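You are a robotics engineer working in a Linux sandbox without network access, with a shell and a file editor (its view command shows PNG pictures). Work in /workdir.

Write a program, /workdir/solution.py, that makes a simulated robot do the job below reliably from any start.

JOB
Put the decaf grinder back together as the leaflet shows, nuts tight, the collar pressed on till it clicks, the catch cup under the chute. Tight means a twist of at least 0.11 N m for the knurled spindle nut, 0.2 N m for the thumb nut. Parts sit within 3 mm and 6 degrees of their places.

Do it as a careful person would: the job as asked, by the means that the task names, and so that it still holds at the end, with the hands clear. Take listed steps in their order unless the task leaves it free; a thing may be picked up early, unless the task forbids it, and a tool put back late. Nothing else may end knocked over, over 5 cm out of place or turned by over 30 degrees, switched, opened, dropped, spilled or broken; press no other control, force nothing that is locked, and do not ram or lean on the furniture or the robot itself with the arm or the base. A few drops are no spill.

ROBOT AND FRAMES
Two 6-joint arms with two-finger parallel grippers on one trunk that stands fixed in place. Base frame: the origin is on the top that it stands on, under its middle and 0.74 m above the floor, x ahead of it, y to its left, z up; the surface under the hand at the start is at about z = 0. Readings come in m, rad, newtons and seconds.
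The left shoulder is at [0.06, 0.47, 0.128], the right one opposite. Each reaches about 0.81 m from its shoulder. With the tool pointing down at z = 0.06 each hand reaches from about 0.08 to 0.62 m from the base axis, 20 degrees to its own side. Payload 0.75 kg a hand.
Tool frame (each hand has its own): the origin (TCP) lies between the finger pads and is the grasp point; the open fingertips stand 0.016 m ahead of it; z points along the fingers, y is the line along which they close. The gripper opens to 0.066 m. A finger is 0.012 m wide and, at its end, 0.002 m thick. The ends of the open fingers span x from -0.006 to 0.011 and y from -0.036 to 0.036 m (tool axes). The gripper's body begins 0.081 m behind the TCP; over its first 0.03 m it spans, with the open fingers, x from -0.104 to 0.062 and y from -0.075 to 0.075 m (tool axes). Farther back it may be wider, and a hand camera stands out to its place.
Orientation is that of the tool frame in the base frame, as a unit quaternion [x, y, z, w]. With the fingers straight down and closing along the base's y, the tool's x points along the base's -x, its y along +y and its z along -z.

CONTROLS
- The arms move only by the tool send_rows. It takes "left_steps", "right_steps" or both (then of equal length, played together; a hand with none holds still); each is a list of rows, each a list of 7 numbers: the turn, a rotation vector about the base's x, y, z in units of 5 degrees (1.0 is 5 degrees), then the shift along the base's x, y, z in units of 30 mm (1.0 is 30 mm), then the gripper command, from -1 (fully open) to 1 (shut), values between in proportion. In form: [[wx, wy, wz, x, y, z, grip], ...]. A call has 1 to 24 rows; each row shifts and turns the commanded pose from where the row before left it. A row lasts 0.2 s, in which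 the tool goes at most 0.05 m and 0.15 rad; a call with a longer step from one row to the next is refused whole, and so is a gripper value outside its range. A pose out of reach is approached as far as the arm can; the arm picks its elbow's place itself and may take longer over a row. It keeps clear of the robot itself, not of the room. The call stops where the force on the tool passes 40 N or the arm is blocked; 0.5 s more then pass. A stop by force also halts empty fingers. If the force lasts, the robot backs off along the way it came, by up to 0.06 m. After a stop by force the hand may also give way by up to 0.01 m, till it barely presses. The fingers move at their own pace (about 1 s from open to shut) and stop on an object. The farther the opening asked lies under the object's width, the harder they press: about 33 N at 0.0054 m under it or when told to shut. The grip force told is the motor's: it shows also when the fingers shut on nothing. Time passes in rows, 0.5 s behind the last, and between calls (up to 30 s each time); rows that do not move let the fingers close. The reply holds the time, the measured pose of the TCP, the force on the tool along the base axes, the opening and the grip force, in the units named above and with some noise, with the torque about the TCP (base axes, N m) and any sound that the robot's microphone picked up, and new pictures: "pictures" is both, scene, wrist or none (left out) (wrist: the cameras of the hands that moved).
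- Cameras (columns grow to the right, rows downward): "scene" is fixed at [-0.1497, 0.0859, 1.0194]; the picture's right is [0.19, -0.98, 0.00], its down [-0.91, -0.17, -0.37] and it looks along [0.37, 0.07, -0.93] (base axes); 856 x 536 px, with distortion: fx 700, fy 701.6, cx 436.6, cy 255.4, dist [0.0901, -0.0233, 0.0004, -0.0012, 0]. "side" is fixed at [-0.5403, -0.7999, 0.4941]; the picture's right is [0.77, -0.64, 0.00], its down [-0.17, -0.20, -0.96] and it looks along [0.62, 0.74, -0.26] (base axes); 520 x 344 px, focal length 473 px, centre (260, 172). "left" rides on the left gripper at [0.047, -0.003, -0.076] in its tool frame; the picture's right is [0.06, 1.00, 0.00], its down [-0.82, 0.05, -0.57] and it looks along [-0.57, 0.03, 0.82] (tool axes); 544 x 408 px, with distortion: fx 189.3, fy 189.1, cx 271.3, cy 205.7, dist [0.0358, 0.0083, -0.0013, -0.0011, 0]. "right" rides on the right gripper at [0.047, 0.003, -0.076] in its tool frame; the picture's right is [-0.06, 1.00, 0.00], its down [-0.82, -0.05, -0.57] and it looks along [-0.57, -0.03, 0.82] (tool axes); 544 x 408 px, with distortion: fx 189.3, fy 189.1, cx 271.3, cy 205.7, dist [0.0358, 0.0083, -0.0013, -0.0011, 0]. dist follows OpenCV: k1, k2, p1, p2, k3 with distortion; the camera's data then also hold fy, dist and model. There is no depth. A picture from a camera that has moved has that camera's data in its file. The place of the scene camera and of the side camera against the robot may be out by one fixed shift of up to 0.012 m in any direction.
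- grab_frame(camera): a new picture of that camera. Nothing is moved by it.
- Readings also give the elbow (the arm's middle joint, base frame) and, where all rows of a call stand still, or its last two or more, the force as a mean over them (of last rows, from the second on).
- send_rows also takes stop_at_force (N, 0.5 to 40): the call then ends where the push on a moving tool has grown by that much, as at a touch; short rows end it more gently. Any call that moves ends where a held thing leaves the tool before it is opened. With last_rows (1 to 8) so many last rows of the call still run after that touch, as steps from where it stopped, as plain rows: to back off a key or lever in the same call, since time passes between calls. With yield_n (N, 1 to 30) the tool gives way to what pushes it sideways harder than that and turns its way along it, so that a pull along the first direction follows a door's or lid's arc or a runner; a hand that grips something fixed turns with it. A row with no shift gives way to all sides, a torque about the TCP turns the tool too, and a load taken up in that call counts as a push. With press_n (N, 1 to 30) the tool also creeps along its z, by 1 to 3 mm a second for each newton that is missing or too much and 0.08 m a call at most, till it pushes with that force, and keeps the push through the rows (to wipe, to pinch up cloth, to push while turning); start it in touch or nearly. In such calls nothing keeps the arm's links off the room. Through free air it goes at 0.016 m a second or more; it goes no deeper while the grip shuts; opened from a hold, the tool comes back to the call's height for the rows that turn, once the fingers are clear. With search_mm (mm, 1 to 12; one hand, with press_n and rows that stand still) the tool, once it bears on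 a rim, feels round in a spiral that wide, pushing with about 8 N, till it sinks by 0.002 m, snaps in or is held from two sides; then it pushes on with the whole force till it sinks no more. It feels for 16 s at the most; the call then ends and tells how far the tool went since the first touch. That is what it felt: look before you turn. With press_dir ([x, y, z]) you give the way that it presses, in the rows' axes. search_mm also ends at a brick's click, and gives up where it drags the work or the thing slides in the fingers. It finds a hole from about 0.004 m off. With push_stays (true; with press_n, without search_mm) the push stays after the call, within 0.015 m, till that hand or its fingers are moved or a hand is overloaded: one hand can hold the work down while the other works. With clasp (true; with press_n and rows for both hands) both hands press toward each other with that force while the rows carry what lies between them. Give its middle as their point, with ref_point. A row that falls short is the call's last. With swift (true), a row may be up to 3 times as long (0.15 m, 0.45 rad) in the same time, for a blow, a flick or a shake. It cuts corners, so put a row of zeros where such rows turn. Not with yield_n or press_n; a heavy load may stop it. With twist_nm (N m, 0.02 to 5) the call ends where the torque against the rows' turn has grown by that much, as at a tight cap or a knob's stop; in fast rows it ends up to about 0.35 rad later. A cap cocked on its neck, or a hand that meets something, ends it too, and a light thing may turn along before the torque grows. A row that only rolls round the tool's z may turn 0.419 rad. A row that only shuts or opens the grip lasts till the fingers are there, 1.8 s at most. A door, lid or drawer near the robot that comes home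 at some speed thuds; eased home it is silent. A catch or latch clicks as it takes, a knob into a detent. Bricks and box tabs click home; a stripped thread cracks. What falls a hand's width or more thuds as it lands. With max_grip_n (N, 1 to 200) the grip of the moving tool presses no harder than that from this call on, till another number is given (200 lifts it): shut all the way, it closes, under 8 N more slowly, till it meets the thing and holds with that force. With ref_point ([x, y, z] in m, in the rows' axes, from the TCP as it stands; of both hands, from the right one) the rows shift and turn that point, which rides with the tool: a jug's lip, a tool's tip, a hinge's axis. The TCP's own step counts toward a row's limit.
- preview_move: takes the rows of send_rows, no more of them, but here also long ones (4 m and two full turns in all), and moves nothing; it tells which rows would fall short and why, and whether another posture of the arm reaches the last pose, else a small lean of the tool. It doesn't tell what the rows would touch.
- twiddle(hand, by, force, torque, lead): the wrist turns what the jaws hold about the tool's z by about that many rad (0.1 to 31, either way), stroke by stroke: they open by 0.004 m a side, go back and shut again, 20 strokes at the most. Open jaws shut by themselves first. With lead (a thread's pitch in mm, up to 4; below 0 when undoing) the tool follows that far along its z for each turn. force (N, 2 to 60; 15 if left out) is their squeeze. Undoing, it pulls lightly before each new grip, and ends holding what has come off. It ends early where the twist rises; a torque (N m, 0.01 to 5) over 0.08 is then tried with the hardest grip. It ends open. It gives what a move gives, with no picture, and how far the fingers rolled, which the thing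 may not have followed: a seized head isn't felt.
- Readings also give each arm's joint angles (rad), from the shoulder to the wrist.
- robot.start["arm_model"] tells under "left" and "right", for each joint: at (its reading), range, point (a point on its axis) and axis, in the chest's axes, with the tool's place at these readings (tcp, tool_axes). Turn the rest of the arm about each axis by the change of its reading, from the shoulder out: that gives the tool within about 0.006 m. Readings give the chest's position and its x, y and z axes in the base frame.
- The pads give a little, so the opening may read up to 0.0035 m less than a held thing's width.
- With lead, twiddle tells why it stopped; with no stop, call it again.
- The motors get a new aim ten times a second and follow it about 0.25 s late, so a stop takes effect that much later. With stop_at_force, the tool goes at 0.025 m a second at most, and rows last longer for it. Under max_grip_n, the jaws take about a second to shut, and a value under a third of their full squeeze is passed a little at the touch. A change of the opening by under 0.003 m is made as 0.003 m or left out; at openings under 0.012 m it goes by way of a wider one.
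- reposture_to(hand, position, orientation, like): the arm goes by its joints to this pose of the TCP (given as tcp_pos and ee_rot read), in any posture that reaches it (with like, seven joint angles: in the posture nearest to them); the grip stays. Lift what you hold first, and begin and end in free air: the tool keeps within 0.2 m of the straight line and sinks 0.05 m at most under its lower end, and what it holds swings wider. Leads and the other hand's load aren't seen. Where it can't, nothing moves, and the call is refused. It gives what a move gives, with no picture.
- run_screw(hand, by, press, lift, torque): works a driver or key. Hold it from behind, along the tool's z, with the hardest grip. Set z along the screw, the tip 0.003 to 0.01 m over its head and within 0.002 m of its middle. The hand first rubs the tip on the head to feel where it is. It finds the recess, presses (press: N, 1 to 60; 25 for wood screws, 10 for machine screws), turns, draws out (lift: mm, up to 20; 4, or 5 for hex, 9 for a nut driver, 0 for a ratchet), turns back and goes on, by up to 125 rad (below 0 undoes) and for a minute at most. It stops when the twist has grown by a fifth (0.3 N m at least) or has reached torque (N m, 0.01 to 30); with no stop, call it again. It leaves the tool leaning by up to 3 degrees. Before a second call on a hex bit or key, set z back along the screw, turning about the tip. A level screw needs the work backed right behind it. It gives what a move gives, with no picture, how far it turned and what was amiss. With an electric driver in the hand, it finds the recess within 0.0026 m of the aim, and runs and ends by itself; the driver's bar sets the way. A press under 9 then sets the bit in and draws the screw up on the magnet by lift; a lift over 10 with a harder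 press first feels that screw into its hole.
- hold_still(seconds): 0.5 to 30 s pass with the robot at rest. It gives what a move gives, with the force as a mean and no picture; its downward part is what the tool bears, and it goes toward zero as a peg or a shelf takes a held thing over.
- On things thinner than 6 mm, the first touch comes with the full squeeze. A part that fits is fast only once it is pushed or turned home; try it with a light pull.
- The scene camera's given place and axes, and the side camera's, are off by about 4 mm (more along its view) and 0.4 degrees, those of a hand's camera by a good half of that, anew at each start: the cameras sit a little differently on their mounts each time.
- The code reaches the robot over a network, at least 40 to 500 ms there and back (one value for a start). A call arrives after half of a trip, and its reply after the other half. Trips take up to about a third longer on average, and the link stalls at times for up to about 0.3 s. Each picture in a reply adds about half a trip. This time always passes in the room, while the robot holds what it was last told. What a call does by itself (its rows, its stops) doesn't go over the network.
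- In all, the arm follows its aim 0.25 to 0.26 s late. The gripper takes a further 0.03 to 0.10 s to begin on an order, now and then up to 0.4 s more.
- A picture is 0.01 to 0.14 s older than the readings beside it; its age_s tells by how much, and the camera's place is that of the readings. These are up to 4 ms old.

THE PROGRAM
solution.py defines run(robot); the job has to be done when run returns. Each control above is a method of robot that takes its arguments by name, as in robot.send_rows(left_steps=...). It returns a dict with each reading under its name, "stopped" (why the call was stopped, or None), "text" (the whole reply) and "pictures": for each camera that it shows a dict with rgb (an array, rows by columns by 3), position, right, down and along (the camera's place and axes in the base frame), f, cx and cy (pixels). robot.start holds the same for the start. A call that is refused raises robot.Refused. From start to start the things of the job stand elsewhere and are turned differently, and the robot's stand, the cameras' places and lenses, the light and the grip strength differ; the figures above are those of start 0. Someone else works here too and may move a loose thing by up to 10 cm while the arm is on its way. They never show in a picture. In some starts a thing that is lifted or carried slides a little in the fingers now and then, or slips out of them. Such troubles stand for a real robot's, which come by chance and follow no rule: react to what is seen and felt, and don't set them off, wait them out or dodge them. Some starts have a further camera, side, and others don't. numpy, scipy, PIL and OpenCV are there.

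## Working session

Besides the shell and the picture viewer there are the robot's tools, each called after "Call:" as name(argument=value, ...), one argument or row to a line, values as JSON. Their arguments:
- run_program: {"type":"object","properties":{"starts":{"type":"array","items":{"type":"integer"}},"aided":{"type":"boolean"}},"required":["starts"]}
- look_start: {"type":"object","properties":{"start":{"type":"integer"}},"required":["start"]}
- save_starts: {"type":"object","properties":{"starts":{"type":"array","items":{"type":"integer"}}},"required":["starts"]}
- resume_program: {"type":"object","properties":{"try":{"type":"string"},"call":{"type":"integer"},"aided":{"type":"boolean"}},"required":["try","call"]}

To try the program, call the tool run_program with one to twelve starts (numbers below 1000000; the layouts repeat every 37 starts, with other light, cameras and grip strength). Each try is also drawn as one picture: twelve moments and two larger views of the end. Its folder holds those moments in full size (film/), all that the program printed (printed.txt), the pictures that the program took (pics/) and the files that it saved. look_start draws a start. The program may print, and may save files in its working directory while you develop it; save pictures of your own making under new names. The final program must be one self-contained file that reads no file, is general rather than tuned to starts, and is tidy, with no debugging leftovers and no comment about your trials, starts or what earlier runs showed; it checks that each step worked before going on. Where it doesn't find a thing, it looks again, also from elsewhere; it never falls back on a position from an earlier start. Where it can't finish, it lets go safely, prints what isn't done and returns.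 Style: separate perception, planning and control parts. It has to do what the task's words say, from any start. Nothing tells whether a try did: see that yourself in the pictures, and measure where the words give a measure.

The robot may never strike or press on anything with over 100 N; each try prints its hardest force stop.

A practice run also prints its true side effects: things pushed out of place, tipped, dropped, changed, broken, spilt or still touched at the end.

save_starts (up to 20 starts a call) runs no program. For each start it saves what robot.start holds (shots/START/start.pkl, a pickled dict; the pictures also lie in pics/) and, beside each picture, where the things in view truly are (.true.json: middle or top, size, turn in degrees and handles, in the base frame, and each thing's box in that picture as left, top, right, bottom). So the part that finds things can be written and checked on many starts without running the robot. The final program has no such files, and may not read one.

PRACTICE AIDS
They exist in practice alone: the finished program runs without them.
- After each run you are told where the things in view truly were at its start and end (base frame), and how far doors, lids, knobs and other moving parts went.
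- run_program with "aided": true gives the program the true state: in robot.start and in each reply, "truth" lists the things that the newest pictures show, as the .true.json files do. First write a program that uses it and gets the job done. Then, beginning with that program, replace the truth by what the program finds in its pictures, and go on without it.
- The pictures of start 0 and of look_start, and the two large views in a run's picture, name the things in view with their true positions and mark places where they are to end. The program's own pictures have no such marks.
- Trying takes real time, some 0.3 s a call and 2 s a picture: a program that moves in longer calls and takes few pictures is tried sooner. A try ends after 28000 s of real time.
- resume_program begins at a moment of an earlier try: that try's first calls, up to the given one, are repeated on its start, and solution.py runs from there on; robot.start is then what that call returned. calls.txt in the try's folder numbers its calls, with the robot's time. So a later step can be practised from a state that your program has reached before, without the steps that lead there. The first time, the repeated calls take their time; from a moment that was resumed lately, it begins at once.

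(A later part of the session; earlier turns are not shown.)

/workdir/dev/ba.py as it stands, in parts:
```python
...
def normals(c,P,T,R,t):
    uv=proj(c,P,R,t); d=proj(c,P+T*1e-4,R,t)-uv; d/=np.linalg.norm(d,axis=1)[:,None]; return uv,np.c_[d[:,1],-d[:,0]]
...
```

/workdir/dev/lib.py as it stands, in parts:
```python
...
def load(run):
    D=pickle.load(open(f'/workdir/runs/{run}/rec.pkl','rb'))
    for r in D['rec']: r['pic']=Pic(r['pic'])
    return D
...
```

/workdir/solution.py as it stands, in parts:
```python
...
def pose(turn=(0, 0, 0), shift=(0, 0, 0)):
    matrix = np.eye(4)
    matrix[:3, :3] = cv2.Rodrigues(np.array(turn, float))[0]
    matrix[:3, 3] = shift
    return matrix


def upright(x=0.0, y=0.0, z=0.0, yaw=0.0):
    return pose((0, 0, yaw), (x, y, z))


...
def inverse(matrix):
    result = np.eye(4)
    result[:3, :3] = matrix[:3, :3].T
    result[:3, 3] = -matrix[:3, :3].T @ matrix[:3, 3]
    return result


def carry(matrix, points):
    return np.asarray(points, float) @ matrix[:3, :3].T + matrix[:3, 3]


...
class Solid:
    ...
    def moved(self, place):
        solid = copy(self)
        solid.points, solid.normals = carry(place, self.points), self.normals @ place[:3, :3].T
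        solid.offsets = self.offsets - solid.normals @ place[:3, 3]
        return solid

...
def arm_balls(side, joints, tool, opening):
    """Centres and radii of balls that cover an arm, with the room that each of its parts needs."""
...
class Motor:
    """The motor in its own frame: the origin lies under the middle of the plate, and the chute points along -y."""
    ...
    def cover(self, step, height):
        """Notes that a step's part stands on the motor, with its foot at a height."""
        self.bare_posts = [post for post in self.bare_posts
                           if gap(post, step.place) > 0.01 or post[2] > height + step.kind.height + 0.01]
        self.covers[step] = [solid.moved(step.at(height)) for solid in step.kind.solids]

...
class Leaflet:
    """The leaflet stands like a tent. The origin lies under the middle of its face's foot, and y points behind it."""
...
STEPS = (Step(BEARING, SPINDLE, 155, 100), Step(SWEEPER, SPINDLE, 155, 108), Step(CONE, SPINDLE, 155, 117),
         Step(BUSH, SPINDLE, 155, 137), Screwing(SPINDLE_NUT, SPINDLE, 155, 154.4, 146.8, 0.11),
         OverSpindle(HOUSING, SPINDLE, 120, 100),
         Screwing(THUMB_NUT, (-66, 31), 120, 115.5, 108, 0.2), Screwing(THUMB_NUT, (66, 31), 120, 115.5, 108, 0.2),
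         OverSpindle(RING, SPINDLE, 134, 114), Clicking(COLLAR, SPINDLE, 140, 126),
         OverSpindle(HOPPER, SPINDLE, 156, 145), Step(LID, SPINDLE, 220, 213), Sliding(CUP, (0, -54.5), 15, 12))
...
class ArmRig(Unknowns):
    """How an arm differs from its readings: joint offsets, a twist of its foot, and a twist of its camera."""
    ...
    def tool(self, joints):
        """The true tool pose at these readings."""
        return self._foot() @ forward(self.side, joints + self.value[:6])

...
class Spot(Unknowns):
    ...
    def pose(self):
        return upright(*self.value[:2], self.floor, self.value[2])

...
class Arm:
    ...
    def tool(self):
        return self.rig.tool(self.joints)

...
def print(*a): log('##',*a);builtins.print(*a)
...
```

```bash
cd /workdir; cat src/k_plan.py
```

```text
# ======================================================================================================================
# Planning: grasps, places to hand a part over, and routes
# ======================================================================================================================

class Room:
    """The solids that one arm has to keep clear of. Its own margins may be used up where nothing else will do."""
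    EASY, MARGIN = 0.015, 0.005
    # Elbow angles: a straighter arm sags and sticks too much to feel with, or to go round a nut.
    SUPPLE, STRETCHED = 1.0, 0.72
    STRIDES = 0.04 / np.array([1, 1, 1, 0.5, 0.5, 0.3])

    def __init__(self, arm, solids):
        self.arm, self.known_costs = arm, {}
        self.normals = np.concatenate([solid.normals for solid in solids] + [[[0, 0, 1]]]).astype(np.float32)
        self.offsets = np.concatenate([solid.offsets for solid in solids] + [[0]]).astype(np.float32)
        self.firsts = np.cumsum([0] + [len(solid.offsets) for solid in solids])

    def gaps(self, joints, opening, cargo=None):
        """The gap that the arm leaves to each solid, and last to the table. Cargo is points in the tool frame."""
        tool = self.arm.rig.tool(joints)
        centres, radii = arm_balls(self.arm.side, joints, tool, opening)
        if cargo is not None:
            centres, radii = np.r_[centres, carry(tool, cargo)], np.r_[radii, np.zeros(len(cargo))]
        beyond = self.normals @ centres.T.astype(np.float32) + self.offsets[:, None]
        return (np.maximum.reduceat(beyond, self.firsts) - radii).min(axis=1)

    def cost(self, tools, opening, margin=MARGIN):
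        """How awkward these tool poses are; infinite if one of them is out of reach or not free."""
        total, least = 0.0, 0.0
        for tool in tools:
            joints = self.arm.rig.joints(tool)
            room = joint_room(joints)
            if room < 0 or (least := min(least, *(gaps := self.gaps(joints, opening)))) < -margin:
                return np.inf
            total += 2 * np.square(np.clip(1 - gaps / self.EASY, 0, 1)).sum() + 6 * max(0, 0.2 - room)
            total += 0.4 * abs(joints[3]) + 0.15 * abs(joints[5]) + 10 * max(0, self.SUPPLE - joints[2])
        return total / len(tools) + (6 - 3 * least / MM if least else 0)

    def raised(self, joints, height):
        """The same posture with the tool at least this high, drawn in and turned up as far as the reach asks."""
        tool = self.arm.rig.tool(joints)
        if tool[2, 3] >= height:
            return joints
        inward = (SHOULDER[self.arm.side] - tool[:3, 3]) * [1, 1, 0]
        for share in np.arange(0, 0.6, 0.03):
            above = self.arm.rig.joints(pose(shift=share * inward) @ lifted(tool, height - tool[2, 3]))
            if above[2] > JOINTS_LOW[2] + 0.1:
                break
        above[5] = joints[5] + wrapped(above[5] - joints[5])
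        return np.clip(above, JOINTS_LOW, JOINTS_HIGH)

    def _leg(self, start, end, opening, cargo):
        """The lowest course between two postures that has room to spare, or else the roomiest; and that room."""
        ends = [(self.arm.rig.tool(each)[:3, 3], self.gaps(each, opening, cargo) - 2 * MM) for each in (start, end)]
        options = []
        for height in np.arange(0.06, 0.4, 0.03):
            stops = [start, self.raised(start, height), self.raised(end, height), end]
            course = np.concatenate([np.linspace(a, b, 2 + int(np.abs((b - a) / self.STRIDES).max()))[1:]
                                     for a, b in zip(stops, stops[1:])])
            options.append((course, min(self._spare(joints, opening, cargo, ends) for joints in course)))
            if options[-1][1] >= 0:
                break
        return max(options, key=lambda option: option[1])

    def route(self, goal, opening, cargo=None):
        """Close-set postures that lead to a tool pose, if need be by way of a drawn-in one; else None."""
        start, end = self.arm.joints, self.arm.rig.joints(goal)
        best, best_spare = self._leg(start, end, opening, cargo)
        for share, wrist in product((0.5, 0.0, 1.0), (end, start)):
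            if best_spare > -0.004:
                break
            via = backward(self.arm.side, rest_pose(self.arm.side))
            via[0], via[5] = start[0] + share * (end[0] - start[0]), wrist[5]
            courses, spares = zip(self._leg(start, via, opening, cargo), self._leg(via, end, opening, cargo))
            spare = min(*spares, self.gaps(via, opening, cargo).min() - 0.022)
            if spare > best_spare:
                best, best_spare = np.concatenate(courses), spare
        return best if best_spare > -0.012 else None

    def way_out(self, opening, cargo):
        """The pose a little higher, and maybe to one side, that leaves the arm most room."""
        def room_at(tool):
            joints = self.arm.rig.joints(tool)
            return np.minimum(self.gaps(joints, opening, cargo), 0.04).sum() + min(0.0, joint_room(joints))

        shifts = [(0, 0, 0.03), *circle(0.03, 0.02, 8)]
        return max((pose(shift=shift) @ self.arm.tool for shift in shifts), key=room_at)

    def _spare(self, joints, opening, cargo, ends):
        """By how much a posture on a route keeps its distance, which may be less near the route's ends."""
        place = self.arm.rig.tool(joints)[:3, 3]
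        wanted = np.min([gaps + 0.15 * np.linalg.norm(place - end) for end, gaps in ends], axis=0)
        return (self.gaps(joints, opening, cargo) - np.minimum(wanted, 0.022)).min()


def open_width(kind):
    return min(kind.width + 0.016, FULL_OPENING)


def release_width(kind):
    return min(kind.width + (0.006 if kind is CUP else 0.01), FULL_OPENING)


def grasp_pose(kind, place, yaw, tilt, lift=0.0):
    """The tool pose that takes a part standing at a place. A nut is taken on the axis that the wrist rolls about."""
    low = kind.tip + lift + abs(np.sin(tilt)) * (0.0067 if tilt > 0 else 0.0037)
    middle = kind.pinch_height(low)
    across = 0.0 if kind in (SPINDLE_NUT, THUMB_NUT) and not tilt else 2 * MM
    ahead = (middle - low) / np.cos(tilt) - FINGERTIP
    return pointing_down(carry(place, [0, 0, middle]), yaw, tilt) @ pose(shift=(-across, 0, ahead))


def nut_grasp(step, motor, yaw, tilt, lean):
    """The tool pose that takes a nut on its post. lean swings the whole hand toward its shoulder, whatever the yaw."""
    place = motor @ step.at(step.seat + step.LIFT)
    middle = carry(place, [0, 0, 0.7 * step.kind.height])
    ahead = heading(middle - SHOULDER["left"])
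    swing = pose(lean * np.array([np.sin(ahead), -np.cos(ahead), 0]), middle) @ pose(shift=-middle)
    return swing @ grasp_pose(step.kind, place, yaw, tilt, 0.012 * lean)


def withdrawn(tool, height):
    """A tool pose drawn up by a height; a hand that leans forward is also drawn back."""
    back = -tool[:3, 2] * [1, 1, 0] * (0.8 if tool[2, 0] < 0 else 0.0)
    return pose(shift=height * (back + [0, 0, 1])) @ tool


def clearing(kind):
    """How far above its grasp the hand is clear of a part."""
    return kind.height - kind.tip + 0.012


def rise(kind):
    """How far above its grasp the hand waits to look at a part."""
    return kind.height - kind.tip + 0.03


def parking_path(place):
    return [lifted(place, HOVER), lifted(place, 4 * MM)]


def rest_pose(side):
    """Where an idle hand waits: drawn in, and high above all that stands on the bench."""
    yaw = 0.0 if side == "left" else 0.75
    return pointing_down(SHOULDER[side] * [1, 1, 0] + [0.2 * np.cos(yaw), 0.2 * np.sin(yaw), 0.27], yaw)


def tilt_cost(tilt):
    """A hand that leans forward sees its work at a flat angle."""
    return 2 * abs(tilt) + 12 * max(0.0, tilt - 0.2) ** 2


@dataclass
class Plan:
    """How an arm takes a part, and where it sets it down first if it cannot fit it as it is taken.

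    skew: the angle between the hand's yaw and that of a part that is not round as seen from above.
    turned: for a fallen part, the form in which it is set down, and that form's pose in the frame of the present one.
    """
    cost: float
    arm: object
    kind: Kind
    yaw: float
    tilt: float
    lift: float
    skew: float = 0.0
    relay: np.ndarray = None
    turned: tuple = None

    def grasp(self, place):
        return grasp_pose(self.kind, place, self.yaw, self.tilt, self.lift)

    def held(self, place):
        return inverse(self.grasp(place)) @ place @ (self.turned[1] if self.turned else np.eye(4))

    def lookout(self, place):
        return withdrawn(self.grasp(place), rise(self.kind))

    def resembles(self, other):
        return self.arm is other.arm and abs(wrapped(self.yaw - other.yaw)) < 0.4 and abs(self.tilt - other.tilt) < 0.15


def easiest_first(plans):
    return sorted((plan for plan in plans if plan.cost < np.inf), key=lambda plan: plan.cost)


class Planner:
    YAWS = np.arange(-np.pi, np.pi, np.pi / 12)
    # Ways to hold a part: the hand's tilt, and how much higher than usual the fingers take it.
    GRIPS = list(product((0.0, -0.2, 0.2, -0.4, 0.4, -0.6, 0.6, 0.75, 0.9, 1.1), [0.0]))
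    FITTING_GRIPS = {Screwing: list(product((0.0, 0.2, 0.3, 0.4), [0.0])),
                     Sliding: list(product(np.arange(-6, 12) / 10, [0.0, 0.012]))}
    TURNING_GRIPS = list(product((0.0, -0.3, 0.3, -0.55, 0.55, -0.65, 0.65, -0.75, 0.8, -0.9, 0.95), [0.0]))
    MOST_TURN = 1.85
    # Views of the motor that show how an arm differs from its readings: out, sideways, height, yaw and tilt.
    MOTOR_VIEWS = {"left": ((0.02, 0, 0.27, 0, 0), (0, 0.05, 0.22, -1.2, 0), (0.02, -0.05, 0.22, 1.2, 0),
                            (-0.08, 0, 0.22, 0, 0.35), (0.02, 0, 0.21, -2, -0.1), (-0.06, 0.06, 0.24, -0.6, -0.2)),
                   "right": ((-0.08, 0, 0.24, 0, 0), (-0.1, 0.08, 0.2, -0.8, 0), (-0.1, -0.08, 0.2, 0.8, 0.2),
                             (-0.16, 0, 0.16, 0, 0.3))}
    # Views that cover the bench: x, y and yaw.
    BENCH_VIEWS = {"left": ((0.13, 0.22, 0), (0.32, 0.36, -1.5), (0.3, 0.52, -1.5), (0.24, 0.58, 2.0)),
                   "right": ((0.42, -0.1, 0.6), (0.45, -0.24, 0.3), (0.33, -0.12, 1.5), (0.14, -0.17, 0),
                             (0.3, -0.28, 1.5))}

    def __init__(self, bench, arms):
        self.bench, self.arms = bench, arms

    def other(self, arm):
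        return self.arms["left" if arm.side == "right" else "right"]

    def room(self, arm, without=None, other_rests=True):
        other = self.other(arm)
        tool = rest_pose(other.side) if other_rests else other.tool
        centres, radii = arm_balls(other.side, other.rig.joints(tool), tool, FULL_OPENING)
        bones = [Solid(corners(ball - radius, ball + radius)) for ball, radius in zip(centres, radii) if radius > 0.02]
        hand = Solid(corners((-0.105, -0.075, -0.15), (0.063, 0.075, FINGERTIP))).moved(tool)
        return Room(arm, [*self.bench.solids(without), *KEEP_OUT, *TRUNK, *bones, hand])

    def grasps(self, room, kind, place, grips, firm=True):
        """All free grasps of a part at a place, the easiest first. A firm one takes the sweeper at its vanes' ends."""
        yaws = self.YAWS
        if kind is SWEEPER:
            yaws = heading(place[:, 0]) + (self.YAWS[::6] if firm else self.YAWS)
        elif kind is HOUSING:
            yaws = heading(place[:, 0]) + np.add.outer([0, np.pi], np.outer([-1, 1], [0.3, 0.55, 0.8, 1.05])).ravel()
        elif kind.period:
            yaws = heading(place[:, 0]) + np.array([0, np.pi])
        plans = []
        for yaw, (tilt, lift) in product(yaws, grips):
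            skew = round(wrapped(yaw - heading(place[:, 0]), kind.period or 2 * np.pi), 3)
            plan = Plan(tilt_cost(tilt) + 3 * bool(lift), room.arm, kind, yaw, tilt, lift, skew)
            plan.cost += room.cost([plan.grasp(place), plan.lookout(place)], open_width(kind))
            plans.append(replace(plan, cost=plan.cost + 4, lift=-0.7 * MM) if kind is SWEEPER and skew else plan)
        return easiest_first(plans)

    def placing(self, room, kind, held, path, turns=YAWS):
        """The cost of the easiest way to bring a held part along a path of poses, and the part's turn for it."""
        costs = [room.cost([place @ upright(yaw=turn) @ inverse(held) for place in path[::-1]], release_width(kind))
                 for turn in turns]
        return min(costs), turns[np.argmin(costs)]

    def fitting(self, room, step, held, tilt):
        """The same for the path of a step. A nut begins early in the arc of its strokes."""
        path = [self.bench.motor.pose() @ place for place in step.path()]
        if not isinstance(step, Screwing):
            turns = {HOUSING: (0, np.pi), CUP: np.arange(0, 2 * np.pi, 0.08)}.get(step.kind, self.YAWS)
            return self.placing(room, step.kind, held, path, turns)
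        first, last = self.arc(room, step, tilt)
        if first - last < 0.9:
            return np.inf, 0.0
        yaws = np.linspace(first, last, 11)[:5]
        cost, turn = self.placing(room, step.kind, held, path, yaws - heading(-(path[0] @ inverse(held))[:3, 0]))
        return cost + 10 / (first - last) - 1.8, turn

    def _direct(self, room, step, place):
        """Plans by which one arm takes a part from a place and fits it."""
        known = room.known_costs
        plans = self.grasps(room, step.kind, place, self.FITTING_GRIPS.get(type(step), self.GRIPS))
        for plan in plans:
            key = (plan.tilt, plan.lift, plan.yaw if step.kind is HOUSING else None)
            if key not in known:
                known[key] = self.fitting(room, step, plan.held(place), plan.tilt)[0]
            plan.cost += known[key] + (8 if plan.tilt and isinstance(step, Screwing) else 0.5 * tilt_cost(plan.tilt))
        return easiest_first(plans)

    def _relays(self, rooms, fitters, step, thing):
        """Plans by which an arm moves a part to a free place from where one of the fitters can go on."""
        kind, place, plans = step.kind, thing.spot.pose(), []
        for room in rooms:
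            grasps = self.grasps(room, kind, place, self.GRIPS, firm=False)[:40]
            firsts = list({plan.tilt: plan for plan in grasps[::-1]}.values())[::-1][:3]
            for spot in self._free_places(room, kind)[:12] if grasps else []:
                spot = spot @ upright(yaw=thing.spot.value[2])
                costs = [self.placing(room, kind, plan.held(place), [lifted(spot, HOVER), spot])[0] for plan in firsts]
                if min(costs) == np.inf:
                    continue
                onward = [plan.cost for fitter in fitters for plan in self._direct(fitter, step, spot)]
                if not onward:
                    continue
                rest = dict(zip([plan.tilt for plan in firsts], np.array(costs) + min(onward)))
                plans += [replace(plan, cost=plan.cost + rest[plan.tilt] + 1, relay=spot)
                          for plan in grasps if plan.tilt in rest]
                if min(rest.values()) < min(cost for fitter in fitters for cost in fitter.known_costs.values()) + 3:
                    break
        return plans

    def _turns(self, plan):
        """The ways in which a grasp can turn a fallen part toward upright, or else merely move it."""
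        form, plans = plan.kind, [replace(plan, cost=plan.cost + 18)]
        for sense, short in product((1, -1), (0.0, 0.1, 0.2, 0.3)):
            turn, facing = min(form.angle, self.MOST_TURN) - short, plan.skew + np.arccos(sense)
            if abs(plan.tilt + sense * turn) < 1.15 and (form.period is None or np.cos(facing) > 0.9):
                turned = fallen(form.part, round(form.angle - turn, 3))
                change = upright(yaw=facing) @ form.inner @ inverse(turned.inner)
                plans.append(replace(plan, cost=plan.cost + 25 * short, turned=(turned, change)))
        return plans

    def _rightings(self, room, kind, place):
        """Plans by which an arm stands a fallen part up, or brings it nearer to that."""
        plans, known = [], room.known_costs
        for plan in chain.from_iterable(map(self._turns, self.grasps(room, kind, place, self.TURNING_GRIPS))):
            form, held = plan.turned[0] if plan.turned else kind, plan.held(place)
            key = (form, plan.tilt, round(held[0, 2], 2))
            if key not in known:
                known[key] = min(((self.placing(room, form, held, parking_path(spot))[0], spot)
                                  for spot in self._free_places(room, kind)[:3]),
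                                 key=lambda option: option[0], default=(np.inf, None))
            plans.append(replace(plan, cost=plan.cost + known[key][0], relay=known[key][1]))
        return plans

    def _free_places(self, room, kind):
        """Bare places on the table, first those that are roomy and in easy reach of this arm and the left one."""
        points = np.array(list(product(np.arange(0.08, 0.5, 0.015), np.arange(-0.2, 0.5, 0.015), [0.005])))
        gaps = np.maximum.reduceat(room.normals @ points.T + room.offsets[:, None], room.firsts)[:-1].min(axis=0)
        gaps -= np.hypot(*kind.corners[:, :2].T).max()
        reaches = np.array([gap(points.T, SHOULDER[side]) for side in (room.arm.side, "left")])
        strain = (np.maximum(reaches - 0.47, 0) + np.maximum(0.3 - reaches, 0)).sum(axis=0) - np.minimum(gaps, 0.06)
        places = []
        for point in points[[k for k in np.argsort(strain) if gaps[k] > 0.018]]:
            if all(gap(point, other) > 0.04 for other in places):
                places.append(point)
        return [upright(*point[:2]) for point in places]

    def arc(self, room, step, tilt, lean=0.0):
        """The first and last yaw of the longest clockwise stroke that a hand can give a nut."""
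        motor = self.bench.motor.pose()
        ahead = heading(carry(motor, [*step.place, 0]) - SHOULDER[room.arm.side])
        runs = [[]]
        for yaw in ahead + np.arange(2.7, -2.71, -0.1):
            tool = nut_grasp(step, motor, yaw, tilt, lean)
            free = room.cost([tool, lifted(tool, step.start - step.seat)], release_width(step.kind), 0.0) < np.inf
            if free and room.arm.rig.joints(tool)[2] > room.STRETCHED:
                runs[-1].append(yaw)
            else:
                runs.append([])
        longest = max(runs, key=len) or [ahead]
        return longest[0], longest[-1]

    def lean(self, arm, step):
        """The least lean with which an arm reaches a nut on its post without being stretched."""
        for lean in np.arange(0, 0.25, 0.01):
            if arm.rig.joints(nut_grasp(step, self.bench.motor.pose(), 0.0, 0.0, lean))[2] > Room.STRETCHED + 0.08:
                break
        return lean

    def _lookout(self, room, place, yaw, tilt):
        """A free tool pose at a place, or drawn in from it as far as needed; else None."""
        inward = (SHOULDER[room.arm.side] - place) * [1, 1, 0]
        for share in np.arange(0, 0.6, 0.03):
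            tool = pointing_down(place + share * inward, yaw, tilt)
            easy = room.cost([tool], FULL_OPENING) < 1.2
            if easy and room.gaps(room.arm.rig.joints(tool), FULL_OPENING).min() > 0.03:
                return tool
        return None

    def tour(self, arm, number):
        """Poses from which a hand sees the motor, if its place is known, and the bench. They differ with the number."""
        wishes = [((x, y, 0.24), yaw, 0.0) for x, y, yaw in self.BENCH_VIEWS[arm.side]]
        if self.bench.motor is not None:
            centre = carry(self.bench.motor.pose(), [0, 0.015, 0])
            ahead = heading(centre - SHOULDER[arm.side])
            wishes = [(carry(upright(*centre[:2], yaw=ahead), view[:3]), ahead + view[3], view[4])
                      for view in self.MOTOR_VIEWS[arm.side]] + wishes
        room, change = self.room(arm), np.sin(2.4 * number)
        tools = [self._lookout(room, np.add(place, [0.04 * change, 0, 0]), yaw + 0.3 * change, tilt)
                 for place, yaw, tilt in wishes]
        return [tool for tool in tools if tool is not None]

    def peeks(self, thing):
        """Up to three poses of one arm from which it sees a part from near by, and from different sides."""
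        part = thing.kind.part
        top, options, peeks = carry(thing.spot.pose(), [0, 0, max(part.height, part.radius)]), [], []
        for arm in self.arms.values():
            room = self.room(arm)
            for height, yaw, tilt in product((0.065, 0.1), self.YAWS[::2], (-0.4, 0.0, 0.3, 0.7)):
                tool = pointing_down(top, yaw, tilt) @ upright(x=0.02, z=-height)
                cost = room.cost([tool], FULL_OPENING, 0.0) + 3 * abs(tilt - 0.3) + 20 * height
                options.append((cost, yaw, arm, tool))
        for cost, yaw, arm, tool in sorted(options, key=lambda option: option[0]):
            if cost < np.inf and all(arm is other and abs(wrapped(yaw - side)) > 1.5 for side, other, _ in peeks):
                peeks.append((yaw, arm, tool))
        return [peek[1:] for peek in peeks[:3]]

    def parkings(self, arm, kind, held, wished=None):
        """Poses on the table to which an arm can bring its part, the best first, and if possible at the wished place.

        A part that stays on its side is best left such that a hand can turn it further.
        """
        rooms = [self.room(each) for each in (arm, self.other(arm))]
        rest = min(forms(kind.part), key=lambda form: abs(form.angle - kind.angle))
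        places = ([] if wished is None else [wished]) + self._free_places(rooms[0], kind)[:16]
        options = []
        for (rank, place), turn in product(enumerate(places), self.YAWS[::2 if rest.angle else 1]):
            cost = self.placing(rooms[0], kind, held, parking_path(place), [turn])[0] + 0.25 * rank
            end = place @ upright(yaw=turn)
            if cost < np.inf and rest.angle and rest.period:
                onward = [plan.cost for room in rooms for plan in self._rightings(room, rest, end) if plan.turned]
                cost += min([40, *onward])
            elif place is wished:
                cost -= 10
            options.append((cost, end))
        return [end for cost, end in sorted(options, key=lambda option: option[0]) if cost < np.inf]

    def plans(self, step, thing):
        """All ways to get a part to its place, the easiest first."""
        rooms, place = [self.room(self.arms[side], thing) for side in SIDES], thing.spot.pose()
        if thing.kind is not step.kind:
            return easiest_first(plan for room in rooms for plan in self._rightings(room, thing.kind, place))
        fitters = rooms if isinstance(step, Sliding) else rooms[:1]
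        plans = [plan for room in fitters for plan in self._direct(room, step, place)]
        if min((plan.cost for plan in plans), default=np.inf) > 5:
            plans += self._relays(rooms, fitters, step, thing)
        return easiest_first(plans)
```

```bash
cd /workdir; cat src/b_robot.py; sed -n 200,345p src/c_grinder.py
```

```text
# ======================================================================================================================
# Model of the robot
# ======================================================================================================================

SIDES = ("left", "right")
MIRROR = {"left": -1.0, "right": 1.0}
SHOULDER = {"left": np.array([0.06, 0.47, 0.128]), "right": np.array([0.06, -0.47, 0.128])}
UPPER_ARM, FOREARM, HAND = np.array([0.05955, 0.0, 0.3]), 0.3, 0.1997
JOINTS_LOW = np.array([-2.9, -1.6, 0.5, -2.6, 0.25, -2.95])
JOINTS_HIGH = np.array([2.9, 1.16, 2.85, 2.6, 2.14, 2.95])
FULL_OPENING = 0.066
FINGERTIP = 16.3 * MM
FINGER = np.array([[8.68, 0.15, 16.35], [-1.75, 0.13, 16.34], [19.82, 24.1, -38.91], [-25.17, 6.2, -53.72],
                   [-1.7, 2.0, 16.3], [8.7, 2.0, 16.3], [-27.0, 28.0, -54.0], [21.0, 42.0, -60.0],
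                   [-28.0, 42.0, -78.0], [21.0, 42.0, -78.0], [-28.0, 8.0, -78.0], [10.0, 12.0, -78.0]]) * MM
FINGER_SOLID = Solid(FINGER, margin=1.2 * MM)


def camera_mount(side):
    """Where a hand's camera is meant to sit in the tool frame."""
    roll = np.radians(90 + 3.46 * MIRROR[side])
    return pose((0, 0, roll), (47.0 * MM, 2.82 * MM * MIRROR[side], -76.0 * MM)) @ pose((np.radians(-35.13), 0, 0))


def finger_poses(opening):
    """The frames of both fingers in the tool frame; the second is mirrored."""
    return [np.diag([1.0, sign, 1.0, 1.0]) @ upright(y=opening / 2) for sign in (1, -1)]


def links(side, joints):
    """The frame of each joint of an arm, and last the tool's."""
    mirror = MIRROR[side]
    steps = [((0, 0, mirror * joints[0]), SHOULDER[side]), ((0, joints[1], 0), (0, 0, 0)),
             ((0, joints[2], 0), UPPER_ARM), ((0, 0, mirror * joints[3]), (0, 0, FOREARM)),
             ((0, joints[4], 0), (0, 0, 0)), ((0, 0, mirror * joints[5]), (0, 0, 0)), ((0, 0, 0), (0, 0, HAND))]
    frames = [np.eye(4)]
    for turn, shift in steps:
        frames.append(frames[-1] @ pose(turn, shift))
    return frames[1:]


def forward(side, joints):
    return links(side, joints)[-1]


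def joint_twists(side, joints):
    """The tool's pose, and the twist in its own axes that each joint gives it."""
    *frames, tool = links(side, joints)
    axes = np.array([frame[:3, 1] if k in (1, 2, 4) else MIRROR[side] * frame[:3, 2] for k, frame in enumerate(frames)])
    shifts = np.cross(axes, [tool[:3, 3] - frame[:3, 3] for frame in frames])
    return tool, np.vstack([(axes @ tool[:3, :3]).T, (shifts @ tool[:3, :3]).T])


def backward(side, tool):
    """The joint angles, elbow up, that give a tool pose; the arm is stretched where it is too short."""
    wrist = tool[:3, 3] - HAND * tool[:3, 2] - SHOULDER[side]
    upper, kink = np.linalg.norm(UPPER_ARM), np.arctan2(UPPER_ARM[0], UPPER_ARM[2])
    bend = np.arccos(np.clip((wrist @ wrist - upper ** 2 - FOREARM ** 2) / (2 * upper * FOREARM), -1, 1))
    lean = np.arctan2(np.hypot(*wrist[:2]), wrist[2])
    lean -= np.arctan2(FOREARM * np.sin(bend), upper + FOREARM * np.cos(bend))
    hand = (pose((0, 0, heading(wrist))) @ pose((0, lean + bend, 0)))[:3, :3].T @ tool[:3, :3]
    mirror = MIRROR[side]
    return np.array([mirror * heading(wrist), lean - kink, bend + kink, mirror * np.arctan2(hand[1, 2], hand[0, 2]),
                     np.arccos(np.clip(hand[2, 2], -1, 1)), mirror * np.arctan2(hand[2, 1], -hand[2, 0])])


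def joint_room(joints):
    """How far the nearest joint is from the end of its useful range."""
    return min((joints - JOINTS_LOW).min(), (JOINTS_HIGH - joints).min())


def pointing_down(place, yaw=0.0, tilt=0.0):
    """A tool pose. The camera looks along the heading yaw; tilt swings the fingers forward that way."""
    return pose((0, 0, yaw), place) @ pose((0, np.pi - tilt, 0))


def box_points(low, high, spacing=0.018):
    """Points on the faces of a box."""
    points = np.array(list(product(*[np.linspace(a, b, 2 + int((b - a) / spacing)) for a, b in zip(low, high)])))
    return points[((points == low) | (points == high)).any(axis=1)]


def finger_points():
    heights = np.array([11, 3, -6, -17, -30, -45, -60, -76])
    back, front, outside = (np.interp(-heights, (-16.3, 39, 60), sizes)
                            for sizes in ((-1.8, -22, -28), (8.7, 20, 21), (2, 24, 42)))
    return np.array([[a + share * (b - a), y, z] for a, b, outer, z in zip(back, front, outside, heights)
                     for share in (0, 0.5, 1) for y in (0, outer)]) * MM


HAND_BOXES = np.array([[[-38, -75, -150], [38, 75, -80]], [[30, -22, -110], [63, 22, -66]],
                       [[-105, -26, -150], [-38, 26, -92]]]) * MM
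HAND_POINTS, FINGER_POINTS = np.concatenate([box_points(*box) for box in HAND_BOXES]), finger_points()
PLINTHS = [solid.moved(upright(*SHOULDER[side][:2])) for side in SIDES
           for solid in (cylinder(0.108, 0.02), cylinder(0.062, 0.17))]
TRUNK = [cylinder(0.055, 0.07), cylinder(0.042, 0.115),
         Solid(np.r_[circle(0.03, 0.1), circle(0.04, 1.0, centre=(-0.25, 0.0))])]
# The robot refuses moves that come this near to its own plinths.
KEEP_OUT = [solid.moved(upright(*SHOULDER[side][:2])) for side in SIDES
            for solid in (Solid(np.r_[circle(0.122, 0.0, 24), circle(0.116, 0.079, 24)]), cylinder(0.062, 0.17))]


def arm_balls(side, joints, tool, opening):
    """Centres and radii of balls that cover an arm, with the room that each of its parts needs."""
    frames = links(side, joints)
    shoulder, elbow, wrist = (frames[k][:3, 3] for k in (1, 2, 4))
    bones = np.r_[np.linspace(shoulder, elbow, 6)[4:], np.linspace(elbow, wrist, 9),
                  np.linspace(wrist, tool[:3, 3], 9)[1:3]]
    fingers = np.concatenate([carry(tool @ frame, FINGER_POINTS) for frame in finger_poses(opening)])
    return (np.r_[bones, carry(tool, HAND_POINTS), fingers],
            np.repeat([0.05, 0.007, 0.0025], [len(bones), len(HAND_POINTS), len(fingers)]))
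    def details(self):
        return [strip(end * [0.6, 0.6, 1], end, 2.5 * MM, 5) for end in circle(16.5 * MM, self.height, 4)]


BEARING = Tube("brass bearing", 10.5, 8, [(10.45, 8), (-4.47, 8)], (21, 1.2), (0, -0.07, 0.41))
SWEEPER = Sweeper("sweeper", 17.4, 9, [(7.68, 9), (-4.42, 9), (17.45, 2.6)], (34.6, 1.0), (0.35, -0.27, -0.38))
CONE = Kind("cone burr", 17.3, 20, [(8.92, 20), (-4.45, 20)], (34.6, 0.8), (-0.14, -0.24, -0.39))
BUSH = Tube("red bush", 8.8, 9, [(8.48, 9), (-4.44, 9)], (17.4, 1.2), (-0.46, 0.42, -0.3))
SPINDLE_NUT = Tube("knurled spindle nut", 10.6, 12, [(10.0, 12), (-4.28, 12)], (20.6, 2.0), (-0.76, -0.18, -0.32))
HOUSING = Housing("burr housing", 28.6, 34, [(28.38, 34), (-24.85, 34)], (57, 16), (0.04, -0.22, -0.34))
THUMB_NUT = Kind("thumb nut", 12.7, 14, [(12.5, 14), (-4.2, 14)], (25, 2.5), (0.1, -0.05, 0.43))
RING = Kind("ring burr", 24.2, 28, [(23.96, 28), (-18.22, 28)], (48, 20.5), (0, -0.24, -0.41))
COLLAR = Kind("grind collar", 32.7, 30, [(25.72, 30), (-20.3, 30), (32.43, 18.4)], (52, 21), (-0.58, -0.23, -0.41))
HOPPER = Kind("bean hopper", 29, 75, [(29.0, 75), (-26.15, 75)], (58, 52), (-0.13, 0.16, 0.22))
LID = Kind("knobbed lid", 29.2, 28, [(9.55, 27), (29.2, 8.7)], (20, 15), (-0.63, -0.28, -0.47))
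CUP = Kind("catch cup", 26, 58, [(25.75, 57.4)], (51, 33), (0, -0.24, -0.37))
FIRM_KINDS = (SPINDLE_NUT, HOUSING, THUMB_NUT, COLLAR, HOPPER)


@dataclass
class Build:
    """A round part from all sides, in millimetres and degrees.

    sides: the radius and height at the foot and at the top of each stretch of its outside, from the foot up.
    bores: the radius of the hole in its foot and in its top. waist: a height at which it is widest.
    rests: the angles by which it can tip over and come to rest.
    """
    sides: list
    bores: tuple
    waist: float
    rests: tuple


BUILDS = {BEARING: Build([(10.5, 0, 10.5, 8)], (4.45, 4.45), 5, (90,)),
          SWEEPER: Build([(17.4, 0, 17.4, 2.6), (7.7, 2.6, 7.7, 9)], (4.4, 4.4), 2, (90, 180)),
          CONE: Build([(17.3, 0, 17.3, 3), (17.3, 3, 8.9, 20)], (4.45, 4.45), 2.5, (116, 180)),
          BUSH: Build([(8.6, 0, 8.6, 9)], (4.45, 4.45), 5.5, (90,)),
          SPINDLE_NUT: Build([(10.3, 0, 10.3, 12)], (4.3, 4.3), 7, (90,)),
          THUMB_NUT: Build([(7.5, 0, 7.5, 6), (12.5, 6, 12.5, 14)], (4.2, 4.2), 10, (50, 90, 180)),
          RING: Build([(24, 0, 24, 28)], (18.2, 18.2), 16, (90,)),
          HOPPER: Build([(20, 0, 20, 11), (29, 11, 29, 75)], (17, 26.15), 45, (90, 180)),
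          LID: Build([(25.7, 0, 25.7, 6), (29.2, 6, 29.2, 9), (5.5, 9, 5.5, 16), (10, 16, 10, 28)],
                     (0, 0), 7.5, (135, 180)),
          CUP: Build([(25.75, 0, 25.75, 58)], (0, 24), 32, (90, 180))}


class Fallen(Kind):
    """A round part that has tipped by an angle, with its top toward x. The origin lies on the floor under its waist."""

    def __init__(self, part, angle):
        build = BUILDS[part]
        self.part, self.angle, self.name, self.tint = part, angle, part.name, part.tint
        self.period = 2 * np.pi if np.sin(angle) > 0.01 else None
        self.sides = np.array(build.sides) * MM
        ends = np.unique(self.sides.reshape(-1, 2), axis=0)
        tipped = pose((0, angle, 0)) @ upright(z=-build.waist * MM)
        hull = carry(tipped, np.concatenate([circle(*end) for end in ends]))
        self.inner = lifted(tipped, -hull[:, 2].min())
        self.solids = [Solid(hull - [0, 0, hull[:, 2].min()])]
        self.radius, self.height, self.waist = np.hypot(*hull[:, :2].T).max(), np.ptp(hull[:, 2]), -hull[:, 2].min()
        self.width, self.tip = 2 * ends[:, 0].max(), max(MM, self.waist - 0.01)
        holes = [rim(-bore * MM, z) for bore, z in zip(build.bores, (0, part.height)) if bore]
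        self.outline = joined([rim(*end) for end in ends] + holes)
        self.cores = [Solid(np.r_[circle(*side[:2], 24), circle(*side[2:], 24)], -0.15 * MM) for side in self.sides]

    def pinch_height(self, fingertips):
        return max(fingertips, self.waist)

    def edges(self, eye):
        eye, edges = carry(inverse(self.inner), eye), [self.outline]
        for (foot, low, top, high), sign in product(self.sides, (-1, 1)):
            cosine = (foot - (foot - top) * (eye[2] - low) / (high - low)) / (np.hypot(*eye[:2]) + 1e-9)
            if abs(cosine) < 1:
                ends = carry(upright(yaw=heading(eye) + sign * np.arccos(cosine)), [[foot, 0, low], [top, 0, high]])
                edges.append(line(*ends[::sign], 2 + int((high - low) / (2.5 * MM))))
        edges = joined(edges)
        points, tangents = chosen(edges, ~np.any([core.hides(eye, edges[0]) for core in self.cores], axis=0))
        return carry(self.inner, points), tangents @ self.inner[:3, :3].T


fallen = cache(Fallen)


def forms(part):
    """All the ways in which a part may come to rest."""
    return [fallen(part, np.radians(angle)) for angle in (0, *BUILDS[part].rests)] if part in BUILDS else [part]


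class Step:
    """A step of the leaflet: where a part goes in the motor's frame. Lengths are given in millimetres.

    entry and seat: the heights of the part's foot where it first meets what it goes on, and where it is home.
    """

    def __init__(self, kind, place, entry, seat):
        self.kind, self.place, self.entry, self.seat = kind, np.array(place) * MM, entry * MM, seat * MM

    def at(self, height):
        return upright(*self.place, height)

    def path(self):
        """The part's poses, from where it hovers in free air to where the fingers let go."""
        return [self.at(self.entry + HOVER), self.at(self.entry), self.at(self.seat)]


class OverSpindle(Step):
    """A part that has to pass over the spindle before it meets its seat."""

    def path(self):
        return [self.at(max(self.entry, SPINDLE_TOP + 4 * MM) + HOVER), self.at(self.entry), self.at(self.seat)]


class Screwing(Step):
    """A nut. Its thread begins at the height start, and it has to end with the given twist."""
    PITCH, LIFT = 1.25 * MM, 1.5 * MM

    def __init__(self, kind, place, entry, start, seat, twist):
        super().__init__(kind, place, entry, seat)
        self.start, self.twist = start * MM, twist


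class Clicking(OverSpindle):
    """A part that is pressed home."""


class Sliding(Step):
    """A part that slides in along the motor's y, between two rails and up to a stop."""
    RUN, TO_STOP, PLAY = 0.027, 4 * MM, 1.2 * MM

    def looks_home(self, shift):
        """Whether a part that seems to need this shift is home. Rails and stop leave it little play but outward."""
        return abs(shift[0]) < 2.5 * MM and -4.5 * MM < shift[1] < 1.2 * MM

    def path(self):
        outside = upright(y=-self.RUN) @ self.at(self.entry)
        return [lifted(outside, Motor.body[1, 2]), lifted(outside, Motor.body[1, 2] / 2), outside, self.at(self.entry)]


HOVER = 0.025
SPINDLE, SPINDLE_TOP = (0, 31), 155 * MM
STEPS = (Step(BEARING, SPINDLE, 155, 100), Step(SWEEPER, SPINDLE, 155, 108), Step(CONE, SPINDLE, 155, 117),
         Step(BUSH, SPINDLE, 155, 137), Screwing(SPINDLE_NUT, SPINDLE, 155, 154.4, 146.8, 0.11),
         OverSpindle(HOUSING, SPINDLE, 120, 100),
         Screwing(THUMB_NUT, (-66, 31), 120, 115.5, 108, 0.2), Screwing(THUMB_NUT, (66, 31), 120, 115.5, 108, 0.2),
         OverSpindle(RING, SPINDLE, 134, 114), Clicking(COLLAR, SPINDLE, 140, 126),
         OverSpindle(HOPPER, SPINDLE, 156, 145), Step(LID, SPINDLE, 220, 213), Sliding(CUP, (0, -54.5), 15, 12))
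```

```bash
cd /workdir; export OMP_NUM_THREADS=1 OPENBLAS_NUM_THREADS=1; cat > /tmp/g44.py <<'EOF'
import sys,pickle,numpy as np
run=sys.argv[1]
exec(open('/workdir/solution.py').read().split('# ---- dev harness')[0])
np.set_printoptions(precision=1,suppress=True,linewidth=200)
R=pickle.load(open(f'/workdir/runs/{run}/rec.pkl','rb'))
rec=[r for r in R['rec'] if r['tag'].startswith('look_at_load catch cup')][-1]
side=rec['hand'];rig=ArmRig(side);rig.value=rec['rig'];tool=rig.tool(rec['q']);M=upright(*rec['motor'][:2],0,rec['motor'][2])
print('call',rec['call'],'tool local',(inverse(M)@tool)[:3,3]*1000,'axes',((inverse(M)@tool)[:3,:3]).T.round(2).tolist())
m=Motor()
for st in STEPS[:-1]: m.cover(st,st.seat)
names=['plate','body','chute','sp','st1','st2','rails']+[st.kind.name for st in STEPS[:-1] for s in st.kind.solids]
sol=m.solids+[s for st in STEPS[:-1] for s in m.covers[st]]
c,r=arm_balls(side,rec['q'],tool,rec['opening'])
cl=carry(inverse(M),c)
for n,s in zip(names,sol):
    d=(cl@s.normals.T+s.offsets).max(axis=1)-r;k=d.argmin()
    if d[k]<.012: print(n,round(d[k]*1000,1),'radius',r[k],'local',cl[k]*1000,'tool',carry(inverse(tool),c[k])*1000)
O=pickle.loads(R['marks'][12][1]);L=O['leaflet'];print('leaflet',type(L))
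s=Leaflet.solid.moved(L if isinstance(L,np.ndarray) and L.shape==(4,4) else L.pose()) if not isinstance(L,Solid) else L
d=(c@s.normals.T+s.offsets).max(axis=1)-r;k=d.argmin();print('leaflet',round(d[k]*1000,1),r[k],carry(inverse(tool),c[k])*1000)
im=cv2.imdecode(rec['pic']['jpg'],1)[:,:,::-1];cv2.imwrite('/tmp/g44.png',cv2.resize(im,None,fx=1.6,fy=1.6))
EOF
for r in 049_start44 049_start73 049_start47 048_start73; do echo $r; python3 /tmp/g44.py $r 2>&1 | tail -8; done; python3 /tmp/g44.py 049_start44 >/dev/null 2>&1; ls runs/049_start44/film
```

```text
049_start44
call 1078 tool local [  4.5 -58.7  78.1] axes [[0.82, -0.34, -0.47], [-0.39, -0.92, -0.0], [-0.43, 0.18, -0.88]]
body -1.3 radius 0.0025 local [ 16.1 -19.7  99.8] tool [-14.  -40.4 -17. ]
chute -3.0 radius 0.0025 local [  7.5 -32.6  78.7] tool [ -6.7 -25.2   3. ]
grind collar 3.8 radius 0.007 local [ 37.    8.8 166.8] tool [-38. -75. -80.]
bean hopper 6.3 radius 0.007 local [ 37.    8.8 166.8] tool [-38. -75. -80.]
leaflet <class 'numpy.ndarray'>
leaflet 29.1 0.007 [ 38.  75. -80.]
049_start73
call 1072 tool local [  3.7 -55.3  81.5] axes [[0.72, -0.39, -0.57], [-0.47, -0.88, 0.01], [-0.51, 0.26, -0.82]]
body 0.3 radius 0.0025 local [ 16.3 -21.3  91.9] tool [ -9.9 -35.9  -6. ]
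chute -1.5 radius 0.0025 local [  9.  -29.8  82.7] tool [ -6.7 -25.    3. ]
leaflet <class 'numpy.ndarray'>
leaflet 41.0 0.007 [ 38.  75. -80.]
049_start47
call 879 tool local [  1.9 -57.8  75.2] axes [[-0.62, 0.73, 0.3], [0.76, 0.65, 0.01], [-0.19, 0.23, -0.96]]
body 3.2 radius 0.0025 local [ 26.6 -24.2  96.2] tool [ 15.5  40.6 -17. ]
chute 3.2 radius 0.0025 local [ 13.7 -32.4  75.8] tool [11.4 25.4  3. ]
grind collar 5.2 radius 0.007 local [ -7.8 -12.9 157. ] tool [ 63.  22. -66.]
bean hopper 8.8 radius 0.007 local [ -7.8 -12.9 157. ] tool [ 63.  22. -66.]
leaflet <class 'numpy.ndarray'>
leaflet 29.9 0.007 [-105.  -26.  -92.]
048_start73
call 1015 tool local [  3.4 -57.7  75.7] axes [[0.78, -0.29, -0.56], [-0.36, -0.93, -0.02], [-0.52, 0.22, -0.83]]
body -1.2 radius 0.0025 local [ 16.  -19.8  98.3] tool [-14.  -40.2 -17. ]
chute -2.9 radius 0.0025 local [  5.8 -31.8  77.4] tool [ -6.7 -25.    3. ]
grind collar 8.6 radius 0.007 local [ 42.5   6.  164.5] tool [-38. -75. -80.]
leaflet <class 'numpy.ndarray'>
leaflet 36.4 0.007 [ 38.  75. -80.]
00_0s.png
01_55s.png
02_145s.png
03_226s.png
04_347s.png
05_634s.png
06_779s.png
07_1044s.png
08_1283s.png
09_1580s.png
10_1998s.png
11_2076s.png
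```

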